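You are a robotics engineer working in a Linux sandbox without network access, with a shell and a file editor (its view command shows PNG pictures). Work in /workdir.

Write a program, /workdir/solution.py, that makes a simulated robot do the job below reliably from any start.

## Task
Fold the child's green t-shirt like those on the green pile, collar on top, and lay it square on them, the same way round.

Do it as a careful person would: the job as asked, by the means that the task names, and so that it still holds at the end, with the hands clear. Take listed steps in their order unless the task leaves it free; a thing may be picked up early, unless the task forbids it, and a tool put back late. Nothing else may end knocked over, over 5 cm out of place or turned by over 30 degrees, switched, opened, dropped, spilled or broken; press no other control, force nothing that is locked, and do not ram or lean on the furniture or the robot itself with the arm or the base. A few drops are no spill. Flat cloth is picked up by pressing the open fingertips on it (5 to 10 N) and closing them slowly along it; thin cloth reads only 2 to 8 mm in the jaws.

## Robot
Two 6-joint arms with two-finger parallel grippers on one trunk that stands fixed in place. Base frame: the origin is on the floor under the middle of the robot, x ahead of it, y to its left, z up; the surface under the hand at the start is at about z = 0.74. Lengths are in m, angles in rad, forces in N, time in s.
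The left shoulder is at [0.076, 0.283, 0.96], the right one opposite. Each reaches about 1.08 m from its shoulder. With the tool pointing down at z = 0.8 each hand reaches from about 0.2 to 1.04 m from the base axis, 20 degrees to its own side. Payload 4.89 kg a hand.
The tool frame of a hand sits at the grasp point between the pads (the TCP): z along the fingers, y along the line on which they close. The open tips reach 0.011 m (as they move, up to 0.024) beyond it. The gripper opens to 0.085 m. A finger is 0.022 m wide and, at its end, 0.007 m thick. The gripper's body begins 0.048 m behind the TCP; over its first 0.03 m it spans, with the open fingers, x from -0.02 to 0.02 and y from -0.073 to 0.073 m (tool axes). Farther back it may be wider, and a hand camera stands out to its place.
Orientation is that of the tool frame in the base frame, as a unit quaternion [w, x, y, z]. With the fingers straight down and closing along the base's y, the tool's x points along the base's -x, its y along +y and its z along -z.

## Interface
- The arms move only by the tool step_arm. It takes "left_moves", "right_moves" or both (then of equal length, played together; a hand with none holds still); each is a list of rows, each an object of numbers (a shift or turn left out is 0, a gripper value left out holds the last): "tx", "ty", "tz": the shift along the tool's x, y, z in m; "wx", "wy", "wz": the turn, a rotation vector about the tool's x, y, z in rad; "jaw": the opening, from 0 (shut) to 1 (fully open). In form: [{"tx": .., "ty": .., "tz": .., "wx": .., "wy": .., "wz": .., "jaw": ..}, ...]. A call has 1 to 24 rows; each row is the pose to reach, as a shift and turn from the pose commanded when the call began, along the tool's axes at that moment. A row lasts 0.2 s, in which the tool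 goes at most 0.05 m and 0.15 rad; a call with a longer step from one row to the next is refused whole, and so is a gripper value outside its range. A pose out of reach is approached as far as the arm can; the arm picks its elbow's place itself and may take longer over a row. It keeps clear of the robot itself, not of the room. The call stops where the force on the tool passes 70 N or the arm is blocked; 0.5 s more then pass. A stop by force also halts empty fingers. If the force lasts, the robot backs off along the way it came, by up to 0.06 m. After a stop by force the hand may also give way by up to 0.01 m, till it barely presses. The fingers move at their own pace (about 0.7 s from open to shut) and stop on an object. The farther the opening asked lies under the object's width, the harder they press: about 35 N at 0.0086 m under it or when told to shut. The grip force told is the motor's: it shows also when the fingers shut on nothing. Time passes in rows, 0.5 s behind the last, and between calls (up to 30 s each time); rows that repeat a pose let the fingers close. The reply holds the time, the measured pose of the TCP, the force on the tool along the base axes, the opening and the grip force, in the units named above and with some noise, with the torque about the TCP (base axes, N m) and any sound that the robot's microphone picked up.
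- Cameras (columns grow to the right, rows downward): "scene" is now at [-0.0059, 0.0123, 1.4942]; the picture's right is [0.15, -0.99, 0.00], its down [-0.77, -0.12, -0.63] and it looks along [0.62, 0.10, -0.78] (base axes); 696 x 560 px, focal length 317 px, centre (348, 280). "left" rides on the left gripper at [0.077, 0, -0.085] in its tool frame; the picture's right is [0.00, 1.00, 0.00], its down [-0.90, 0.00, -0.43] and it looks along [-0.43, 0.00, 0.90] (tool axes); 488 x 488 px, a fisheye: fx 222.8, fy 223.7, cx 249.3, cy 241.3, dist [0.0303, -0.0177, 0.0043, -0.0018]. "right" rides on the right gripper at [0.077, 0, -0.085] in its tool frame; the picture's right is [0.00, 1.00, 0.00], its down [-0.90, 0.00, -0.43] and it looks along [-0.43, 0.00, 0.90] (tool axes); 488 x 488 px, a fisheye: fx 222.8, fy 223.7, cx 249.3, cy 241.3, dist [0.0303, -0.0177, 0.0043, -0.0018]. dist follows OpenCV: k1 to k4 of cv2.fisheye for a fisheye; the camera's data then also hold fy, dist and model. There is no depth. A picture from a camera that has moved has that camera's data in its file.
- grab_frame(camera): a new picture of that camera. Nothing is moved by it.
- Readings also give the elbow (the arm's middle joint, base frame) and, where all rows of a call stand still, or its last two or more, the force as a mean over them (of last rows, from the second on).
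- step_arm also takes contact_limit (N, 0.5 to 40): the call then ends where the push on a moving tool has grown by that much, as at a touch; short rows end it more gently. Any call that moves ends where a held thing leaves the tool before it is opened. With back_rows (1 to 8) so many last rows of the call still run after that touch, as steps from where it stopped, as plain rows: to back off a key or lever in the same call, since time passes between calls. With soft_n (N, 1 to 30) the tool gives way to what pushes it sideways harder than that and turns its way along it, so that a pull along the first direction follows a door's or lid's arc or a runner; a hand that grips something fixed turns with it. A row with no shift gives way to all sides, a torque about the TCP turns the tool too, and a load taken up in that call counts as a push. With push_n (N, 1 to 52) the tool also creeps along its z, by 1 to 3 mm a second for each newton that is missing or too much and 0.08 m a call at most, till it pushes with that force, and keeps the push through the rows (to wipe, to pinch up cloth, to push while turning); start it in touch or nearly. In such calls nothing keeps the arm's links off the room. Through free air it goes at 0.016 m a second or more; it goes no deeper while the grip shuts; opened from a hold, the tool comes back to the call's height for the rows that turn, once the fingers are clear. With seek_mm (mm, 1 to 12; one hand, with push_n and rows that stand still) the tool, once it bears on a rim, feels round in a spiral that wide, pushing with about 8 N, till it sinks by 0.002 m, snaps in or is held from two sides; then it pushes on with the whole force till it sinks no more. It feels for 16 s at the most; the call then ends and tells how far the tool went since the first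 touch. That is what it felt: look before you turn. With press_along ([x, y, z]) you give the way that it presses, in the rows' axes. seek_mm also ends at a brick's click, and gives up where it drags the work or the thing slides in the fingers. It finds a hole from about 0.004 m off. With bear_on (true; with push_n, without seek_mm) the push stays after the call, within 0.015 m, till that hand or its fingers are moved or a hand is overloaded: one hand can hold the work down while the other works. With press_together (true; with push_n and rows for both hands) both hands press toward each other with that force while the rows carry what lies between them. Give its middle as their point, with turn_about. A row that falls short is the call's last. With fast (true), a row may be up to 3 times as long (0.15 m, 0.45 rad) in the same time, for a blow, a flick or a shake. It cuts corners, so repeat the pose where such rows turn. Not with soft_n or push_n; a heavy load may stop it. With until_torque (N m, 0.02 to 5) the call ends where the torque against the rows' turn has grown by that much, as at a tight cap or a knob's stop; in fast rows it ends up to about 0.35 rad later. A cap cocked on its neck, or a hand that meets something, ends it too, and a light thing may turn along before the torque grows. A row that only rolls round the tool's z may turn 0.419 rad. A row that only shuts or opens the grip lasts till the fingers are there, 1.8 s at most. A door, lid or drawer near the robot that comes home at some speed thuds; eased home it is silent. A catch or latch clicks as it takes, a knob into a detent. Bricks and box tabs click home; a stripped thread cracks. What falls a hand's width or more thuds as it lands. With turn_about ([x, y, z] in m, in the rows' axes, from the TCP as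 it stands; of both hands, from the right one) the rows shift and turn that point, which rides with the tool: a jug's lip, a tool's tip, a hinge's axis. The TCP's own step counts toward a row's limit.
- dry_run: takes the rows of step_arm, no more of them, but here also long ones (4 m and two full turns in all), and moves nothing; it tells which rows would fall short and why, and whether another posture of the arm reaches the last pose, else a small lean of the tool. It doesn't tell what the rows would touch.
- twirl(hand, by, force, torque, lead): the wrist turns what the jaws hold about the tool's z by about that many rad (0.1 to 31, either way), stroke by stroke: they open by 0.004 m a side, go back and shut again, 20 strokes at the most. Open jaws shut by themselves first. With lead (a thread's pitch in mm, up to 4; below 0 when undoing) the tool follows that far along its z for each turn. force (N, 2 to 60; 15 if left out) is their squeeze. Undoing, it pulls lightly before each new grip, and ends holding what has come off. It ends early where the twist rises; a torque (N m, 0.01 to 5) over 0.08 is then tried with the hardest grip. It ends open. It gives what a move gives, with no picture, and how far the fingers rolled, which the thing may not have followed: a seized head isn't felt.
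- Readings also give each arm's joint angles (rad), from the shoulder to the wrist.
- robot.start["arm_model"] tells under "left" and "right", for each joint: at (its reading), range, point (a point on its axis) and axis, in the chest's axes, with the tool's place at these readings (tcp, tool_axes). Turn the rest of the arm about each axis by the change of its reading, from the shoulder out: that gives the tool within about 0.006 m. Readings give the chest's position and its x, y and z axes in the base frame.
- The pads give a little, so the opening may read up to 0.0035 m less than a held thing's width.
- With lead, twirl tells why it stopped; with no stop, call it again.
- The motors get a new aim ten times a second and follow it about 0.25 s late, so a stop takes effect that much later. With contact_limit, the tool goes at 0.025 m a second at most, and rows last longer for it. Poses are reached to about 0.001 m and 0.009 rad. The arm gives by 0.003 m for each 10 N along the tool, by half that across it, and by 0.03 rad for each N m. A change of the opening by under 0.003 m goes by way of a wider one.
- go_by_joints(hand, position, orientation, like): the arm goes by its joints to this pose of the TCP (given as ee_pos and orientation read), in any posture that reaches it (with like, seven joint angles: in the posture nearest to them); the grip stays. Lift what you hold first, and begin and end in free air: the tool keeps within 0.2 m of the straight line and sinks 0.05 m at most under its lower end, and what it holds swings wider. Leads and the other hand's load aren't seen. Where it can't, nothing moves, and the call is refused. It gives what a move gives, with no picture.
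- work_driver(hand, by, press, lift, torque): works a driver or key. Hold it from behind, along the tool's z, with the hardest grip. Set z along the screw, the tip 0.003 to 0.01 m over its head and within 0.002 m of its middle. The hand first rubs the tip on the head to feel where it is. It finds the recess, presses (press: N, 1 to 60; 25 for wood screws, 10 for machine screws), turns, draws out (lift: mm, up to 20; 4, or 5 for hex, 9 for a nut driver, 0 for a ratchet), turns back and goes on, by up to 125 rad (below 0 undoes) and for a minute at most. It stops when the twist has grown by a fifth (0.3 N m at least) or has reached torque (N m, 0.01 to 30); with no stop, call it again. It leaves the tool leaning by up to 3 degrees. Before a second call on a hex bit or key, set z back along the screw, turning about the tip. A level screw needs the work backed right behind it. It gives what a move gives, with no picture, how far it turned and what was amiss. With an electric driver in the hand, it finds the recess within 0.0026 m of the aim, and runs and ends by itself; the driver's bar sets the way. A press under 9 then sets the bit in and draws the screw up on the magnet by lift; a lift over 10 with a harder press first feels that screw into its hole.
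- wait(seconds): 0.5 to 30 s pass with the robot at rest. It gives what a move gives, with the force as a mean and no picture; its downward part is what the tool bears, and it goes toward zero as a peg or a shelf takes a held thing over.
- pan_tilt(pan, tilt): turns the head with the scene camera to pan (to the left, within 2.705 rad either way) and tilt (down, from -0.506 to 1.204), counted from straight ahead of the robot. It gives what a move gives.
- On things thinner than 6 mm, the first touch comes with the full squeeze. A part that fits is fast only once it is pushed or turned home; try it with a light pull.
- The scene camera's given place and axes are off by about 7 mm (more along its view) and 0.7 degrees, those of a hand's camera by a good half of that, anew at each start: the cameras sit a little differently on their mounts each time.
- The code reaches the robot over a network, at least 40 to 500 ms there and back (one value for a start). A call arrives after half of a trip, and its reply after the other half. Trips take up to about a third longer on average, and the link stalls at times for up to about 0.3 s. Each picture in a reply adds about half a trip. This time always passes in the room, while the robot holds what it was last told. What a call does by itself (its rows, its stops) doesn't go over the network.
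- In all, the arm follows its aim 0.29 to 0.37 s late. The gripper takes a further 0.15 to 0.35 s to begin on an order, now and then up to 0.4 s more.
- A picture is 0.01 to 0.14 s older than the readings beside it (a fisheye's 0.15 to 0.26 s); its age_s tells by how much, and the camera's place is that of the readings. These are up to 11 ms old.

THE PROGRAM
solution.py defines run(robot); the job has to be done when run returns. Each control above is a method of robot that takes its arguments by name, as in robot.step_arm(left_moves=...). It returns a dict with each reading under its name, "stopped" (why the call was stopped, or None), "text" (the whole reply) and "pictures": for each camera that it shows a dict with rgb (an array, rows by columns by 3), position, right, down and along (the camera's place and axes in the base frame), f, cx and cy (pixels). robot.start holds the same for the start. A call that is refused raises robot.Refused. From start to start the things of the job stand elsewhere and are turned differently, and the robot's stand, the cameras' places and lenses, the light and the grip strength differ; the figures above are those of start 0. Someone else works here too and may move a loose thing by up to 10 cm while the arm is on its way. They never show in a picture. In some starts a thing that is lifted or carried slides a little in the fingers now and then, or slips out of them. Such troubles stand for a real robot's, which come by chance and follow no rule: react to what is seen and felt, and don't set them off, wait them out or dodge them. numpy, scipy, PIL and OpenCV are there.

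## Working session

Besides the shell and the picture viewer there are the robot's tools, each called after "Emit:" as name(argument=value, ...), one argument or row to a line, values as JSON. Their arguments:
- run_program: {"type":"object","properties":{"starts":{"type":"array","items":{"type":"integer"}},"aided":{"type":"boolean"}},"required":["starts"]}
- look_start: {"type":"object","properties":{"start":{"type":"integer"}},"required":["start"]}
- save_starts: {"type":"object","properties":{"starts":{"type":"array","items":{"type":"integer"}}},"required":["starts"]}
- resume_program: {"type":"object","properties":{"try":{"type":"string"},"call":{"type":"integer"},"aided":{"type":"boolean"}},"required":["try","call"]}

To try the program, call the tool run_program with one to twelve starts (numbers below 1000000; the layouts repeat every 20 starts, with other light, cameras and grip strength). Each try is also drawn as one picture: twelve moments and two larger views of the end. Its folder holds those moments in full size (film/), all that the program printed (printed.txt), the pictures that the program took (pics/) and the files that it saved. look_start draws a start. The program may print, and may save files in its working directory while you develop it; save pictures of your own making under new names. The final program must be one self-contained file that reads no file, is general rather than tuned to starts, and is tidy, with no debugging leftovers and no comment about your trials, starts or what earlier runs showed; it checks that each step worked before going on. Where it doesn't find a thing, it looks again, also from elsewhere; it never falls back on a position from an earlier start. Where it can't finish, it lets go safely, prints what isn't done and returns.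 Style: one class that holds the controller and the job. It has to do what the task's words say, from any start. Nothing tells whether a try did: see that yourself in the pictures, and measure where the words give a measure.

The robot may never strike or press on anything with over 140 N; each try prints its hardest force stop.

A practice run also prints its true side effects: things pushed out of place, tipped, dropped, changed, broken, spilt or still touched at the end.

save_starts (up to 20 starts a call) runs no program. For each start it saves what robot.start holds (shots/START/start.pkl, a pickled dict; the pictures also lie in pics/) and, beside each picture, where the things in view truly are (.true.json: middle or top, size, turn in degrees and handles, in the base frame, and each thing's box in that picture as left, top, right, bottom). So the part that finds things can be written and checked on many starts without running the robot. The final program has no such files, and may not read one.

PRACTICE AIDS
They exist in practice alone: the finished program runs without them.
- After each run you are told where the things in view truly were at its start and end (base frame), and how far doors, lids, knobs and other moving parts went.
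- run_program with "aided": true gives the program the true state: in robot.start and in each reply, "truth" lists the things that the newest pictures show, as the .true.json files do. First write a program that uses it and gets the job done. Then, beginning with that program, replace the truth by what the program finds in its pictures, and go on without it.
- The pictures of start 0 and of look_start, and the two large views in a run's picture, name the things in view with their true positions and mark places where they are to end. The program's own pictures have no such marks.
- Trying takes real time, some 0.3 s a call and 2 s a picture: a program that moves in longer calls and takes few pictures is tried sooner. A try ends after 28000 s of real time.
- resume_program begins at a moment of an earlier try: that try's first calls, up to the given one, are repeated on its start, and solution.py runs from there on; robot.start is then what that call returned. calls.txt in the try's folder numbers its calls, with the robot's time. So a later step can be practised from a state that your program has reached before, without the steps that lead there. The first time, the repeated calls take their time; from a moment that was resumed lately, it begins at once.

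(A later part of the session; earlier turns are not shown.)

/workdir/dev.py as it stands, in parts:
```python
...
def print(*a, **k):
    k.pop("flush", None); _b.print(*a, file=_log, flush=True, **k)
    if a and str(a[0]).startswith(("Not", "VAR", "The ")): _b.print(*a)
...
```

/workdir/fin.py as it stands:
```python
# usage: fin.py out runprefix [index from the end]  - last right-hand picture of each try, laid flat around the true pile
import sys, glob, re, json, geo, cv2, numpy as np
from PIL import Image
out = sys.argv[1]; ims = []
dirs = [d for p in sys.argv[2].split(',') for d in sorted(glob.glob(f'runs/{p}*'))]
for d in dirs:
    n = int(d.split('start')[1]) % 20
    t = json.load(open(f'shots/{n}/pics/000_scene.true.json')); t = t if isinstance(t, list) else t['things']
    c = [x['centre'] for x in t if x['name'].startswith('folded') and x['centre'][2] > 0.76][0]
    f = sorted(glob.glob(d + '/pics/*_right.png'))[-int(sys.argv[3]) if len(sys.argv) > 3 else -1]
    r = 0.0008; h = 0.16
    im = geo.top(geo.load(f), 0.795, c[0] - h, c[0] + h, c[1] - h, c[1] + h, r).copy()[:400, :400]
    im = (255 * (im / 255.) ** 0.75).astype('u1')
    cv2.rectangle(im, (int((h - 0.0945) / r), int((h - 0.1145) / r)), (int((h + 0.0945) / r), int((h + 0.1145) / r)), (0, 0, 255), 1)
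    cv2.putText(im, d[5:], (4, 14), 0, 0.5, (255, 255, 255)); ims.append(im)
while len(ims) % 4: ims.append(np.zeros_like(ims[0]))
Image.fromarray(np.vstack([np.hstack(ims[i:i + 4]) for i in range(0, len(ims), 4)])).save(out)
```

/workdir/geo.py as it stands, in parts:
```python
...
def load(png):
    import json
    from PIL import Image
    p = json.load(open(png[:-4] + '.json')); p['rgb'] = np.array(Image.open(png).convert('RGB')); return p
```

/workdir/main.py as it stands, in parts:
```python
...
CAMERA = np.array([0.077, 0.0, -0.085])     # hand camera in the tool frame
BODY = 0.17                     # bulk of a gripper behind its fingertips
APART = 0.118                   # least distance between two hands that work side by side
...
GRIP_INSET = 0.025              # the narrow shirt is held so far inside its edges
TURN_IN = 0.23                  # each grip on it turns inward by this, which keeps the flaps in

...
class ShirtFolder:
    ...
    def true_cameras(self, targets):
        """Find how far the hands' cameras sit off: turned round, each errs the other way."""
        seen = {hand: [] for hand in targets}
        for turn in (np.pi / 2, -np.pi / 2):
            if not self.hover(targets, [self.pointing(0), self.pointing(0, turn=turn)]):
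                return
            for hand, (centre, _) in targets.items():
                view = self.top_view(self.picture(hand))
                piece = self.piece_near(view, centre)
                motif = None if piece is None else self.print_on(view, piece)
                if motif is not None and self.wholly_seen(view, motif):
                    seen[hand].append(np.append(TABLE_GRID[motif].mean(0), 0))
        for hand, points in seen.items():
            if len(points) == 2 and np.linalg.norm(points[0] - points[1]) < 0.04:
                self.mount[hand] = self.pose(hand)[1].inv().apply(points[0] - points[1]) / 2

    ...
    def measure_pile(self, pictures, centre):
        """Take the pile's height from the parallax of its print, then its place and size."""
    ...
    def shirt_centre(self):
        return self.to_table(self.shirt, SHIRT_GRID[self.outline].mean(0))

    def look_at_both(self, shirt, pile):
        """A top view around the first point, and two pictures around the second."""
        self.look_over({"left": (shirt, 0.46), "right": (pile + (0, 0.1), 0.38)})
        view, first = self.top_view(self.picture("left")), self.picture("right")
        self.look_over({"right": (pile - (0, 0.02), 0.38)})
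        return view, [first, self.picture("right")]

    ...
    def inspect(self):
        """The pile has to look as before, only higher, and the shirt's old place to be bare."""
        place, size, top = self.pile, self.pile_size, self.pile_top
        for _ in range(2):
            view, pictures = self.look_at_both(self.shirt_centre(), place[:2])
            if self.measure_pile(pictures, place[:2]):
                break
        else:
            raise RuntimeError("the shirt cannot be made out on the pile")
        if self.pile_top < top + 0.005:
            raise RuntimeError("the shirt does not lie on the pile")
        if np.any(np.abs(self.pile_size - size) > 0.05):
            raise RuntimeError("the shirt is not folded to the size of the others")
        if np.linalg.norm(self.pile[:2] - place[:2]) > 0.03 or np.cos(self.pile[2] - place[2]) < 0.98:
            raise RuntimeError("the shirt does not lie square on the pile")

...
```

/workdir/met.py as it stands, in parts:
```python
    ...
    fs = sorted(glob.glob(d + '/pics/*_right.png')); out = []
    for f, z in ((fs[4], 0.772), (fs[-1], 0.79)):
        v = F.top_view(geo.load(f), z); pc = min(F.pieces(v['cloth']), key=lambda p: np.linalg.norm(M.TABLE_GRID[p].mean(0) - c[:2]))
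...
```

```bash
cd /workdir; python fin.py pics/f024.png 024; python met.py 024; python est.py 024; grep -c "Not done" runs/024*/printed.txt
```

```text
024_start240 hem v -0.0039 mid v -0.0031 u -0.0087 yaw +0.003 | pile -0.0020 +0.0040 yaw 0.000 size 0.212 0.180 top 0.780
024_start241 hem v -0.0013 mid v -0.0010 u -0.0017 yaw +0.001 | pile -0.0035 +0.0006 yaw 0.032 size 0.213 0.179 top 0.774
024_start242 hem v +0.0022 mid v +0.0021 u -0.0003 yaw -0.001 | pile -0.0006 +0.0002 yaw 0.041 size 0.214 0.179 top 0.769
024_start243 hem v +0.0006 mid v +0.0010 u +0.0005 yaw +0.002 | pile -0.0021 +0.0008 yaw 0.031 size 0.215 0.182 top 0.786
024_start244 hem v +0.0004 mid v -0.0004 u -0.0013 yaw -0.003 | pile -0.0025 +0.0025 yaw 0.032 size 0.212 0.179 top 0.774
024_start245 hem v -0.0001 mid v -0.0002 u -0.0060 yaw -0.001 | pile -0.0061 +0.0013 yaw 0.041 size 0.216 0.180 top 0.774
024_start246 hem v +0.0018 mid v +0.0021 u -0.0122 yaw +0.001 | pile -0.0104 -0.0001 yaw 0.030 size 0.212 0.177 top 0.779
024_start247 hem v -0.0014 mid v -0.0015 u -0.0005 yaw -0.001 | pile -0.0037 +0.0007 yaw 0.031 size 0.213 0.178 top 0.781
024_start248 hem v +0.0015 mid v +0.0006 u -0.0006 yaw -0.004 | pile -0.0030 +0.0014 yaw 0.039 size 0.214 0.180 top 0.774
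024_start249 hem v -0.0014 mid v -0.0015 u +0.0008 yaw -0.001 | pile -0.0040 +0.0040 yaw 0.000 size 0.212 0.180 top 0.779
024_start250 hem v -0.0015 mid v -0.0022 u -0.0095 yaw -0.003 | pile -0.0060 +0.0020 yaw 0.000 size 0.212 0.178 top 0.781
024_start251 hem v -0.0006 mid v -0.0010 u +0.0006 yaw -0.002 | pile -0.0060 +0.0050 yaw 0.000 size 0.212 0.178 top 0.773
[-0.0003 -0.0004 -0.0033 -0.0006 -0.0042  0.0019  0.0232  0.213   0.1792  0.777 ]
[0.0017 0.0016 0.0044 0.0021 0.0025 0.0016 0.0168 0.0014 0.0013 0.0042]
runs/024_start240/printed.txt:0
runs/024_start241/printed.txt:0
runs/024_start242/printed.txt:0
runs/024_start243/printed.txt:0
runs/024_start244/printed.txt:0
runs/024_start245/printed.txt:0
runs/024_start246/printed.txt:0
runs/024_start247/printed.txt:0
runs/024_start248/printed.txt:0
runs/024_start249/printed.txt:0
runs/024_start250/printed.txt:0
runs/024_start251/printed.txt:0Traceback (most recent call last):
  File "/workdir/met.py", line 10, in <module>
    v = F.top_view(geo.load(f), z); pc = min(F.pieces(v['cloth']), key=lambda p: np.linalg.norm(M.TABLE_GRID[p].mean(0) - c[:2]))
                                         ~~~^^^^^^^^^^^^^^^^^^^^^^^^^^^^^^^^^^^^^^^^^^^^^^^^^^^^^^^^^^^^^^^^^^^^^^^^^^^^^^^^^^^^^
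ValueError: min() iterable argument is empty
```

View /workdir/pics/f024.png

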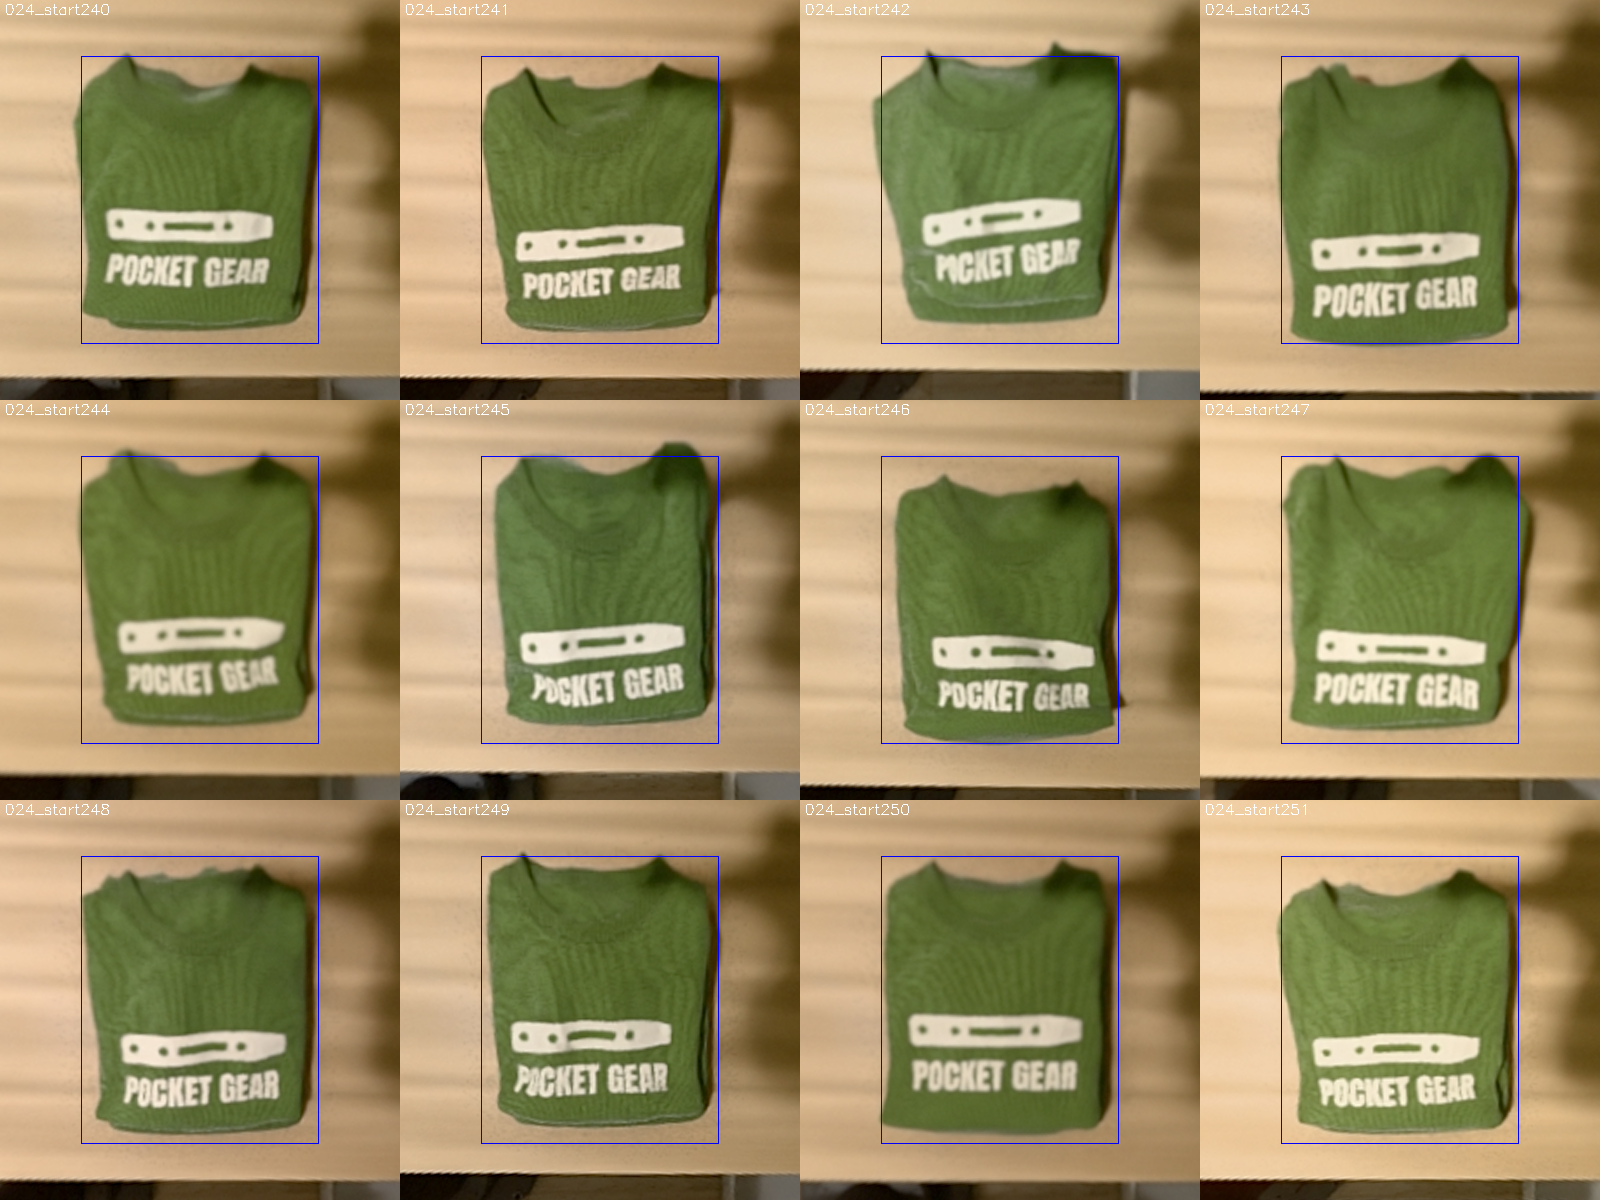

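```bash
cd /workdir; for s in 240 246 250 242 245; do echo == $s; sed -n 1,22p runs/024_start$s/log.txt | cut -c1-260; done
```

```text
== 240
>> first_look []
   #1 dry every row is in reach
   #2 step t=5.3 real=6  | l [0.65  0.165 1.115] Fz-0.3 w0.0850 g0 | r [ 0.517 -0.207  1.035] Fz-0.1 w0.0849 g0 
   #3 wait t=6.6 real=9  | l [0.65  0.165 1.115] Fz0.0 w0.0850 g0 | r [ 0.517 -0.207  1.035] Fz0.3 w0.0849 g0 
   #4 pic left
   #5 pic right
   #6 dry left hand would fall short: row 2 (row 2: joint 6 at its end (1 is at the shoulder); short by 0.047 m and 2.00 / right hand would fall short: row 2 (row 2: joint 6 at its end (1 is at the shoulder); short by 0.041 m and 1.7
   #7 dry every row is in reach
   #8 step t=12.2 real=33  | l [0.728 0.087 1.115] Fz0.2 w0.0850 g0 | r [ 0.594 -0.263  1.035] Fz-0.7 w0.0849 g0 
   #9 wait t=13.5 real=36  | l [0.728 0.087 1.115] Fz-0.2 w0.0850 g0 | r [ 0.594 -0.263  1.035] Fz1.0 w0.0849 g0 
   #10 pic left
   #11 pic right
   #12 dry every row is in reach
   #13 step t=16.4 real=55  | l [0.728 0.087 1.115] Fz-1.0 w0.0850 g0 | r [ 0.594 -0.384  1.034] Fz0.4 w0.0849 g0 
   #14 wait t=17.7 real=56  | l [0.728 0.087 1.115] Fz0.5 w0.0850 g0 | r [ 0.594 -0.384  1.034] Fz1.0 w0.0849 g0 
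   #15 pic right
<< learn_shirt -> True
<< measure_pile -> True
<< first_look -> None shirt [0.4031 0.0427 0.1762] set() pile [ 0.498 -0.346  0.   ] [0.212 0.18 ] 0.779659279197756
>> tuck [1]
   #16 dry every row is in reach
   #17 step t=23.4 real=106  | l [0.782 0.198 0.771] Fz-0.3 w0.0424 g0 | r [0.412 0.132 0.771] Fz-0.5 w0.0421 g0 
== 246
>> first_look []
   #1 dry every row is in reach
   #2 step t=5.3 real=5  | l [0.509 0.146 1.115] Fz0.2 w0.0850 g0 | r [ 0.417 -0.251  1.035] Fz-0.9 w0.0853 g0 
   #3 wait t=6.4 real=8  | l [0.509 0.146 1.115] Fz0.1 w0.0850 g0 | r [ 0.417 -0.251  1.035] Fz-0.5 w0.0853 g0 
   #4 pic left
   #5 pic right
   #6 dry left hand would fall short: row 2 (row 2: joint 6 at its end (1 is at the shoulder); short by 0.05 m and 2.112
   #7 dry every row is in reach
   #8 step t=11.0 real=26  | l [0.586 0.07  1.115] Fz0.5 w0.0850 g0 | r [ 0.494 -0.308  1.035] Fz-0.1 w0.0853 g0 
   #9 wait t=12.2 real=29  | l [0.586 0.07  1.115] Fz-0.4 w0.0850 g0 | r [ 0.494 -0.308  1.035] Fz0.3 w0.0853 g0 
   #10 pic left
   #11 pic right
   #12 dry every row is in reach
   #13 step t=14.6 real=42  | l [0.586 0.069 1.115] Fz0.4 w0.0850 g0 | r [ 0.494 -0.428  1.035] Fz0.2 w0.0853 g0 
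   #14 wait t=15.8 real=43  | l [0.586 0.07  1.115] Fz0.7 w0.0850 g0 | r [ 0.494 -0.427  1.035] Fz-0.2 w0.0853 g0 
   #15 pic right
<< learn_shirt -> True
<< measure_pile -> True
<< first_look -> None shirt [0.2677 0.0339 0.1526] set() pile [ 0.3896 -0.4001  0.0303] [0.2116 0.1768] 0.7786363102959424
>> tuck [1]
   #16 dry every row is in reach
   #17 step t=21.2 real=61  | l [0.659 0.178 0.769] Fz0.1 w0.0427 g0 | r [0.281 0.121 0.77 ] Fz-0.2 w0.0421 g0 
== 250
>> first_look []
   #1 dry every row is in reach
   #2 step t=5.7 real=6  | l [0.627 0.155 1.114] Fz0.4 w0.0852 g0 | r [ 0.493 -0.196  1.035] Fz-0.3 w0.0850 g0 
   #3 wait t=7.2 real=10  | l [0.627 0.155 1.114] Fz-0.3 w0.0852 g0 | r [ 0.493 -0.196  1.035] Fz0.4 w0.0850 g0 
   #4 pic left
   #5 pic right
   #6 dry left hand would fall short: row 2 (row 2: joint 6 at its end (1 is at the shoulder); short by 0.048 m and 2.04
   #7 dry every row is in reach
   #8 step t=13.9 real=35  | l [0.704 0.078 1.115] Fz0.0 w0.0852 g0 | r [ 0.573 -0.254  1.035] Fz0.1 w0.0850 g0 
   #9 wait t=15.3 real=38  | l [0.704 0.078 1.115] Fz-0.3 w0.0852 g0 | r [ 0.573 -0.254  1.035] Fz0.6 w0.0850 g0 
   #10 pic left
   #11 pic right
   #12 dry every row is in reach
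   #13 step t=19.1 real=58  | l [0.704 0.078 1.115] Fz-0.8 w0.0852 g0 | r [ 0.571 -0.373  1.035] Fz0.1 w0.0850 g0 
   #14 wait t=20.6 real=62  | l [0.704 0.078 1.116] Fz-0.2 w0.0852 g0 | r [ 0.572 -0.372  1.035] Fz-0.2 w0.0850 g0 
   #15 pic right
<< learn_shirt -> True
<< measure_pile -> True
<< first_look -> None shirt [0.4054 0.0328 0.1755] set() pile [ 0.494 -0.347  0.   ] [0.212 0.178] 0.7806787816579023
>> tuck [1]
   #16 dry every row is in reach
   #17 step t=26.9 real=110  | l [0.782 0.186 0.77 ] Fz-0.1 w0.0423 g0 | r [0.417 0.123 0.772] Fz-1.0 w0.0426 g0 
== 242
>> first_look []
   #1 dry every row is in reach
   #2 step t=4.8 real=6  | l [0.548 0.029 1.115] Fz-0.7 w0.0852 g0 | r [ 0.413 -0.357  1.034] Fz-0.7 w0.0853 g0 
   #3 wait t=5.8 real=7  | l [0.548 0.029 1.115] Fz-0.3 w0.0852 g0 | r [ 0.413 -0.357  1.034] Fz-0.1 w0.0853 g0 
   #4 pic left
   #5 pic right
   #6 dry left hand would fall short: row 2 (row 2: joint 6 at its end (1 is at the shoulder); short by 0.053 m and 2.23
   #7 dry every row is in reach
   #8 step t=9.9 real=28  | l [ 0.626 -0.049  1.115] Fz0.7 w0.0852 g0 | r [ 0.489 -0.414  1.035] Fz0.3 w0.0853 g0 
   #9 wait t=10.9 real=29  | l [ 0.626 -0.048  1.115] Fz0.2 w0.0852 g0 | r [ 0.489 -0.414  1.035] Fz-0.2 w0.0853 g0 
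   #10 pic left
   #11 pic right
   #12 dry every row is in reach
   #13 step t=12.8 real=46  | l [ 0.626 -0.049  1.115] Fz0.5 w0.0852 g0 | r [ 0.487 -0.534  1.035] Fz0.6 w0.0853 g0 
   #14 wait t=13.8 real=47  | l [ 0.626 -0.049  1.115] Fz0.3 w0.0852 g0 | r [ 0.487 -0.533  1.035] Fz1.0 w0.0853 g0 
   #15 pic right
<< learn_shirt -> True
<< measure_pile -> True
<< first_look -> None shirt [ 0.3226 -0.0463  0.0327] set() pile [ 0.3994 -0.4998  0.0408] [0.2138 0.1795] 0.769111219359153
>> tuck [1]
   #16 dry every row is in reach
   #17 step t=19.1 real=62  | l [0.344 0.038 0.772] Fz-0.1 w0.0424 g0 | r [0.721 0.053 0.772] Fz-0.8 w0.0419 g0 
== 245
>> first_look []
   #1 dry every row is in reach
   #2 step t=5.2 real=8  | l [0.579 0.077 1.116] Fz-1.0 w0.0851 g0 | r [ 0.513 -0.311  1.035] Fz-0.1 w0.0853 g0 
   #3 wait t=6.4 real=12  | l [0.579 0.077 1.115] Fz0.4 w0.0851 g0 | r [ 0.513 -0.311  1.035] Fz0.2 w0.0853 g0 
   #4 pic left
   #5 pic right
   #6 dry every row is in reach
   #7 step t=11.2 real=33  | l [ 0.656 -0.     1.115] Fz0.3 w0.0851 g0 | r [ 0.59  -0.388  1.034] Fz-0.4 w0.0853 g0 
   #8 step t=14.8 real=41  | l [ 0.579 -0.078  1.115] Fz0.1 w0.0851 g0 | r [ 0.511 -0.466  1.036] Fz0.2 w0.0853 g0 
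   #9 wait t=16.0 real=42  | l [ 0.579 -0.078  1.115] Fz-1.0 w0.0851 g0 | r [ 0.511 -0.466  1.036] Fz-0.1 w0.0853 g0 
   #10 pic left
   #11 pic right
   #12 dry every row is in reach
   #13 step t=20.7 real=66  | l [ 0.657 -0.     1.115] Fz-0.7 w0.0851 g0 | r [ 0.59  -0.369  1.034] Fz0.0 w0.0853 g0 
   #14 wait t=21.9 real=68  | l [ 0.657 -0.     1.115] Fz0.5 w0.0851 g0 | r [ 0.59  -0.369  1.034] Fz0.6 w0.0853 g0 
   #15 pic left
   #16 pic right
   #17 dry every row is in reach
   #18 step t=24.5 real=86  | l [ 0.657 -0.     1.115] Fz-0.6 w0.0851 g0 | r [ 0.589 -0.489  1.035] Fz0.8 w0.0853 g0 
   #19 wait t=25.7 real=87  | l [ 0.657 -0.     1.115] Fz0.5 w0.0851 g0 | r [ 0.59  -0.488  1.035] Fz0.2 w0.0853 g0 
   #20 pic right
<< learn_shirt -> True
```

```bash
cd /workdir; grep -c "joint 6 at its end (1 is at the shoulder); short by 0.0[45]" runs/024*/log.txt; sed -n '/>> stack/,$p' runs/024_start242/log.txt | cut -c1-240
python - <<'E'
import re
s=open('met.py').read()
s=s.replace("(fs[4], 0.772)","([f for f in fs[1:] if json.load(open(f[:-3] + 'json'))['right'][1] < -0.9 or abs(json.load(open(f[:-3] + 'json'))['right'][0]) < 0.2][1], 0.772)")
open('met.py','w').write(s)
E
python met.py 024
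```

```text
runs/024_start240/log.txt:1
runs/024_start241/log.txt:0
runs/024_start242/log.txt:1
runs/024_start243/log.txt:0
runs/024_start244/log.txt:0
runs/024_start245/log.txt:0
runs/024_start246/log.txt:1
runs/024_start247/log.txt:0
runs/024_start248/log.txt:0
runs/024_start249/log.txt:0
runs/024_start250/log.txt:1
runs/024_start251/log.txt:0
>> stack []
   #44 step t=65.0 real=754  | l [0.558 0.033 0.769] Fz0.1 w0.0510 g0 | r [ 0.555 -0.087  0.768] Fz1.9 w0.0515 g1 
   #45 step t=66.7 real=793  | l [0.558 0.032 0.764] Fz6.6 w0.0515 g1 | r [ 0.555 -0.087  0.767] Fz6.3 w0.0515 g2 
   #46 pic left
   #47 pic right
<< shirt_still_there -> True
   #48 step t=77.1 real=1070  | l [0.558 0.032 0.768] Fz5.8 w0.0068 g7 | r [ 0.555 -0.087  0.77 ] Fz6.6 w0.0055 g41 
<< pinch -> True
   #49 step t=80.1 real=1123  | l [0.559 0.037 1.051] Fz-0.4 w0.0068 g6 | r [ 0.559 -0.093  1.055] Fz-1.3 w0.0055 g41 
   #50 dry left hand would fall short: row 1 (row 1: joint 3 at its end (1 is at the shoulder); short by 0.008 m and 0.0 
   #51 dry every row is in reach
   #52 dry every row is in reach
   #53 step t=84.6 real=1174  | l [ 0.51  -0.427  1.055] Fz-1.6 w0.0063 g6 | r [ 0.519 -0.554  1.055] Fz-0.7 w0.0055 g40 
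   #54 pic right
<< fit -> [ 0.3993 -0.4989  0.0361]
<< pile_moved -> False
   #55 step t=89.0 real=1242  | l [ 0.354 -0.432  0.831] Fz0.8 w0.0063 g6 | r [ 0.357 -0.562  0.837] Fz0.0 w0.0055 g41 
   #56 step t=91.1 real=1280 stopped in row 3 (right hand): the force on the tool changed by as much as was asked; the commanded pose now lies on the row's line, as far along as the tool got | l [ 0.332 -0.432  0.818] Fz0.7 w0.0063 g5 | r [
   #57 step t=92.3 real=1317  | l [ 0.333 -0.431  0.82 ] Fz-0.6 w0.0256 g0 | r [ 0.337 -0.561  0.822] Fz0.0 w0.0252 g0 
   #58 step t=94.0 real=1334  | l [ 0.332 -0.385  0.909] Fz0.2 w0.0256 g0 | r [ 0.34  -0.56   0.921] Fz0.4 w0.0252 g0 
<< stack -> True shirt [ 0.3218 -0.0353  0.0131] {1, -1} pile [ 0.3998 -0.4997  0.038 ] [0.2138 0.1795] 0.769111219359153
>> inspect []
   #59 dry every row is in reach
   #60 step t=97.6 real=1337  | l [ 0.623 -0.031  1.115] Fz0.8 w0.0851 g0 | r [ 0.477 -0.401  1.038] Fz0.1 w0.0850 g0 
   #61 wait t=98.7 real=1339  | l [ 0.622 -0.031  1.115] Fz-0.1 w0.0851 g0 | r [ 0.477 -0.401  1.038] Fz0.6 w0.0850 g0 
   #62 pic left
   #63 pic right
   #64 dry every row is in reach
   #65 step t=100.5 real=1349  | l [ 0.622 -0.031  1.115] Fz-0.1 w0.0851 g0 | r [ 0.478 -0.52   1.033] Fz-0.4 w0.0850 g0 
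   #66 wait t=101.5 real=1350  | l [ 0.622 -0.031  1.115] Fz-0.3 w0.0851 g0 | r [ 0.478 -0.52   1.033] Fz0.2 w0.0850 g0 
   #67 pic right
<< measure_pile -> True
<< inspect -> None shirt [ 0.3218 -0.0353  0.0131] {1, -1} pile [ 0.4096 -0.5044  0.1283] [0.211  0.1908] 0.8070995930336943
024_start240 size 0.222 x 0.194 ratio 1.02 1.07 area 1.00 off +0.008 +0.002 yaw -3
024_start241 size 0.212 x 0.196 ratio 0.99 1.08 area 1.00 off +0.005 -0.001 yaw +1
024_start242 size 0.224 x 0.198 ratio 1.06 1.10 area 1.07 off +0.012 +0.003 yaw +6
024_start243 size 0.232 x 0.188 ratio 1.03 0.99 area 0.99 off +0.009 -0.001 yaw +1
024_start244 size 0.220 x 0.186 ratio 1.03 1.02 area 1.02 off +0.009 +0.004 yaw +0
024_start245 size 0.228 x 0.176 ratio 1.05 0.97 area 0.98 off +0.011 +0.001 yaw +3
024_start246 size 0.214 x 0.176 ratio 0.98 0.96 area 0.93 off +0.002 -0.004 yaw -1
024_start247 size 0.220 x 0.198 ratio 1.00 1.06 area 1.02 off +0.006 -0.010 yaw -4
024_start248 size 0.214 x 0.180 ratio 0.99 0.99 area 0.98 off +0.005 +0.003 yaw -0
024_start249 size 0.220 x 0.180 ratio 1.02 0.99 area 0.98 off +0.006 +0.001 yaw +1
024_start250 size 0.218 x 0.182 ratio 1.00 0.99 area 0.99 off +0.004 +0.003 yaw -2
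024_start251 size 0.210 x 0.188 ratio 0.98 1.06 area 0.98 off +0.004 +0.007 yaw -2
```

View /workdir/runs/024_start242/film.png

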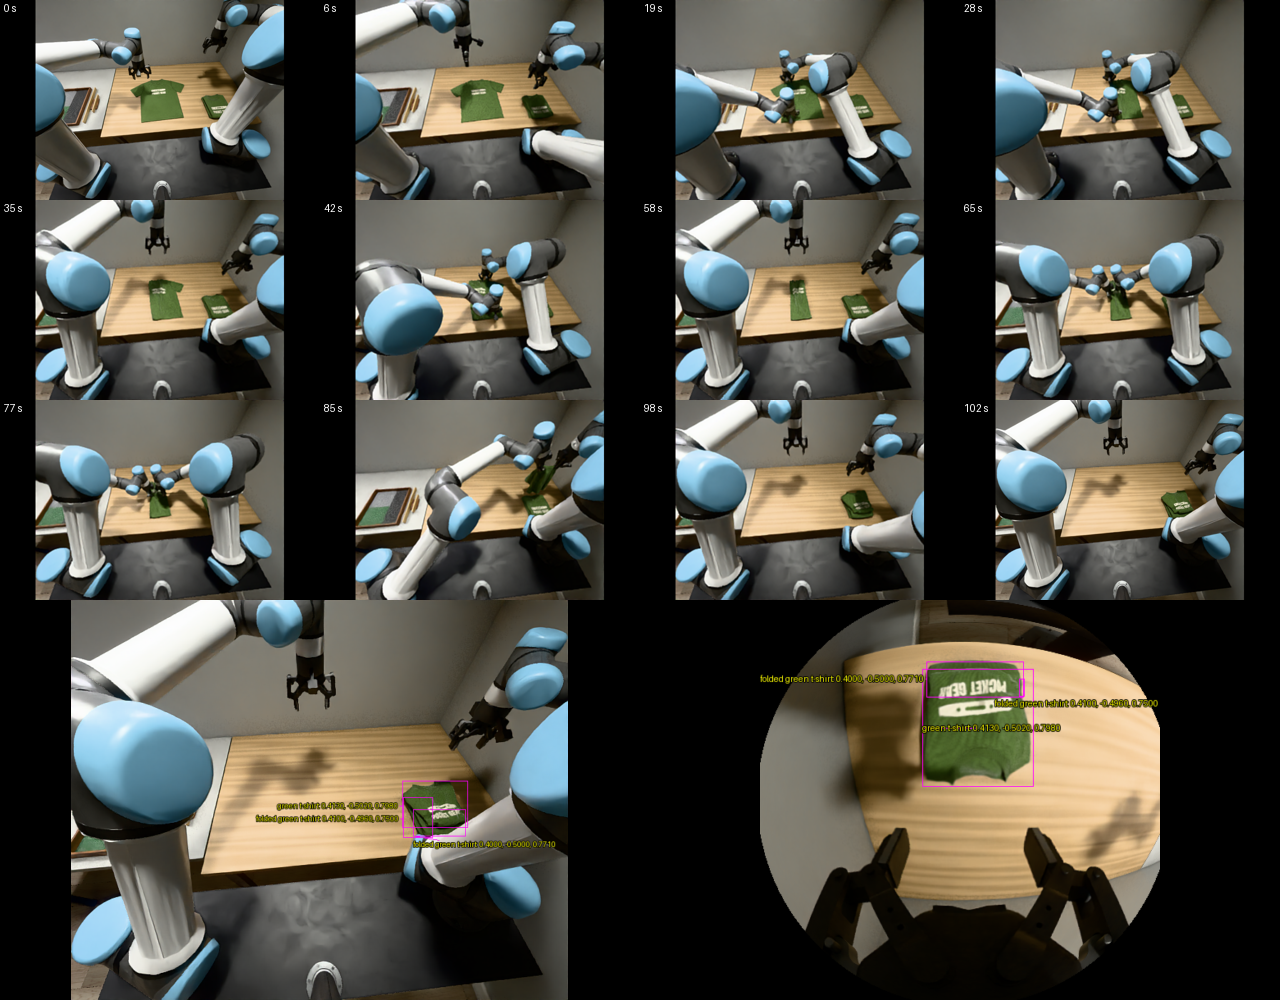

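```bash
cd /workdir; for f in runs/02[14]*/log.txt; do echo -n "$(echo $f | cut -c6-17) "; grep -B1 "<< pinch" $f | grep -o "w0.[0-9]* g[0-9-]*" | tr '\n' ' '; grep -q "stopped in row" $f && echo -n " CONTACT"; echo; done
```

```text
021_start212 w0.0050 g3 w0.0080 g4 w0.0036 g24 w0.0037 g23 w0.0061 g19 w0.0080 g10 
021_start213 w0.0054 g6 w0.0035 g36 w0.0031 g36 w0.0039 g36 w0.0055 g27 w0.0080 g10  CONTACT
021_start214 w0.0041 g24 w0.0031 g25 w0.0048 g5 w0.0060 g7 w0.0083 g7 w0.0067 g10 
021_start215 w0.0057 g4 w0.0072 g3 w0.0049 g3 w0.0060 g3 w0.0056 g22 w0.0070 g17 
021_start216 w0.0039 g31 w0.0032 g32 w0.0045 g7 w0.0043 g4 w0.0077 g14 w0.0082 g8 
021_start217 w0.0041 g40 w0.0036 g40 w0.0046 g4 w0.0065 g10 w0.0057 g8 w0.0084 g10 
021_start218 w0.0056 g4 w0.0052 g4 w0.0039 g10 w0.0036 g10 w0.0071 g8 w0.0075 g12  CONTACT
021_start219 w0.0031 g44 w0.0042 g10 w0.0041 g5 w0.0049 g5 w0.0064 g44 w0.0079 g7 
021_start222 w0.0053 g8 w0.0046 g22 w0.0037 g37 w0.0034 g37 w0.0063 g14 w0.0072 g16  CONTACT
021_start224 w0.0051 g4 w0.0055 g4 w0.0033 g31 w0.0036 g31 w0.0079 g7 w0.0090 g7 
021_start227 w0.0047 g9 w0.0041 g8 w0.0048 g6 w0.0034 g35 w0.0072 g14 w0.0070 g14  CONTACT
021_start230 w0.0053 g6 w0.0049 g8 w0.0036 g31 w0.0045 g5 w0.0061 g10 w0.0071 g15 
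024_start240 w0.0042 g26 w0.0061 g3 w0.0035 g26 w0.0067 g3 w0.0084 g8 w0.0080 g8 
024_start241 w0.0055 g7 w0.0041 g17 w0.0046 g7 w0.0029 g44 w0.0077 g9 w0.0069 g19 
024_start242 w0.0034 g17 w0.0037 g41 w0.0031 g41 w0.0043 g5 w0.0068 g7 w0.0055 g41  CONTACT
024_start243 w0.0040 g29 w0.0047 g5 w0.0061 g19 w0.0044 g6 w0.0072 g8 w0.0071 g26 
024_start244 w0.0055 g3 w0.0030 g22 w0.0066 g3 w0.0057 g6 w0.0062 g11 w0.0081 g13 
024_start245 w0.0048 g5 w0.0046 g5 w0.0065 g5 w0.0036 g26 w0.0077 g8 w0.0075 g14 
024_start246 w0.0035 g40 w0.0043 g7 w0.0034 g40 w0.0050 g6 w0.0069 g10 w0.0081 g9 
024_start247 w0.0041 g21 w0.0081 g2 w0.0038 g20 w0.0069 g3 w0.0084 g6 w0.0079 g11 
024_start248 w0.0036 g32 w0.0061 g4 w0.0051 g6 w0.0040 g10 w0.0078 g7 w0.0076 g13 
024_start249 w0.0038 g44 w0.0034 g44 w0.0035 g9 w0.0043 g6 w0.0048 g37 w0.0083 g8 
024_start250 w0.0047 g8 w0.0038 g32 w0.0043 g11 w0.0054 g4 w0.0076 g10 w0.0080 g20 
024_start251 w0.0054 g4 w0.0048 g6 w0.0036 g32 w0.0039 g9 w0.0075 g14 w0.0081 g13  CONTACT
```

```bash
cd /workdir; python - <<'E'
s=open('main.py').read()
s=s.replace("for turn in (np.pi / 2, -np.pi / 2):","for turn in (QUARTER, -QUARTER):")
s=s.replace("""TURN_IN = 0.23 ""","""TURN_IN = 0.23 """)
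s=s.replace("""BODY = 0.17 ""","""QUARTER = 1.54                  # just under a quarter turn, so that two have a clear direction
BODY = 0.17 """)
s=s.replace('''"""The pile has to look as before, only higher, and the shirt's old place to be bare."""''','''"""The pile has to look as before, only higher."""''')
s=s.replace("""            view, pictures = self.look_at_both(self.shirt_centre(), place[:2])
            if self.measure_pile(pictures, place[:2]):""","""            _, pictures = self.look_at_both(self.shirt_centre(), place[:2])
            if self.measure_pile(pictures, place[:2]):""")
open('main.py','w').write(s)
E
awk '{ if (length($0) > 105) print FILENAME": "FNR": "length($0) }' main.py; python -m pyflakes main.py 2>&1 | head; python - <<'E'
import ast,re
src=open('/workdir/main.py').read(); t=ast.parse(src)
names=[n.targets[0].id for n in t.body if isinstance(n,ast.Assign)]
print('const unused',[n for n in names if len(re.findall(r'\b'+n+r'\b',src))<2])
meths=[n.name for c in t.body if isinstance(c,ast.ClassDef) for n in c.body if isinstance(n,ast.FunctionDef)]
print('meth unused',[m for m in meths if len(re.findall(r'\.'+m+r'\b',src))<1])
print([c.name for c in ast.walk(t) if isinstance(c,ast.ClassDef)])
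E
```

```text
main.py: 385: 106
main.py: 493: 106
main.py: 496: 109
main.py: 516: 111
main.py: 518: 111
main.py: 553: 107
main.py: 565: 108
main.py: 567: 113
python3.13: No module named pyflakes
const unused []
meth unused ['__init__']
['ShirtFolder']
```

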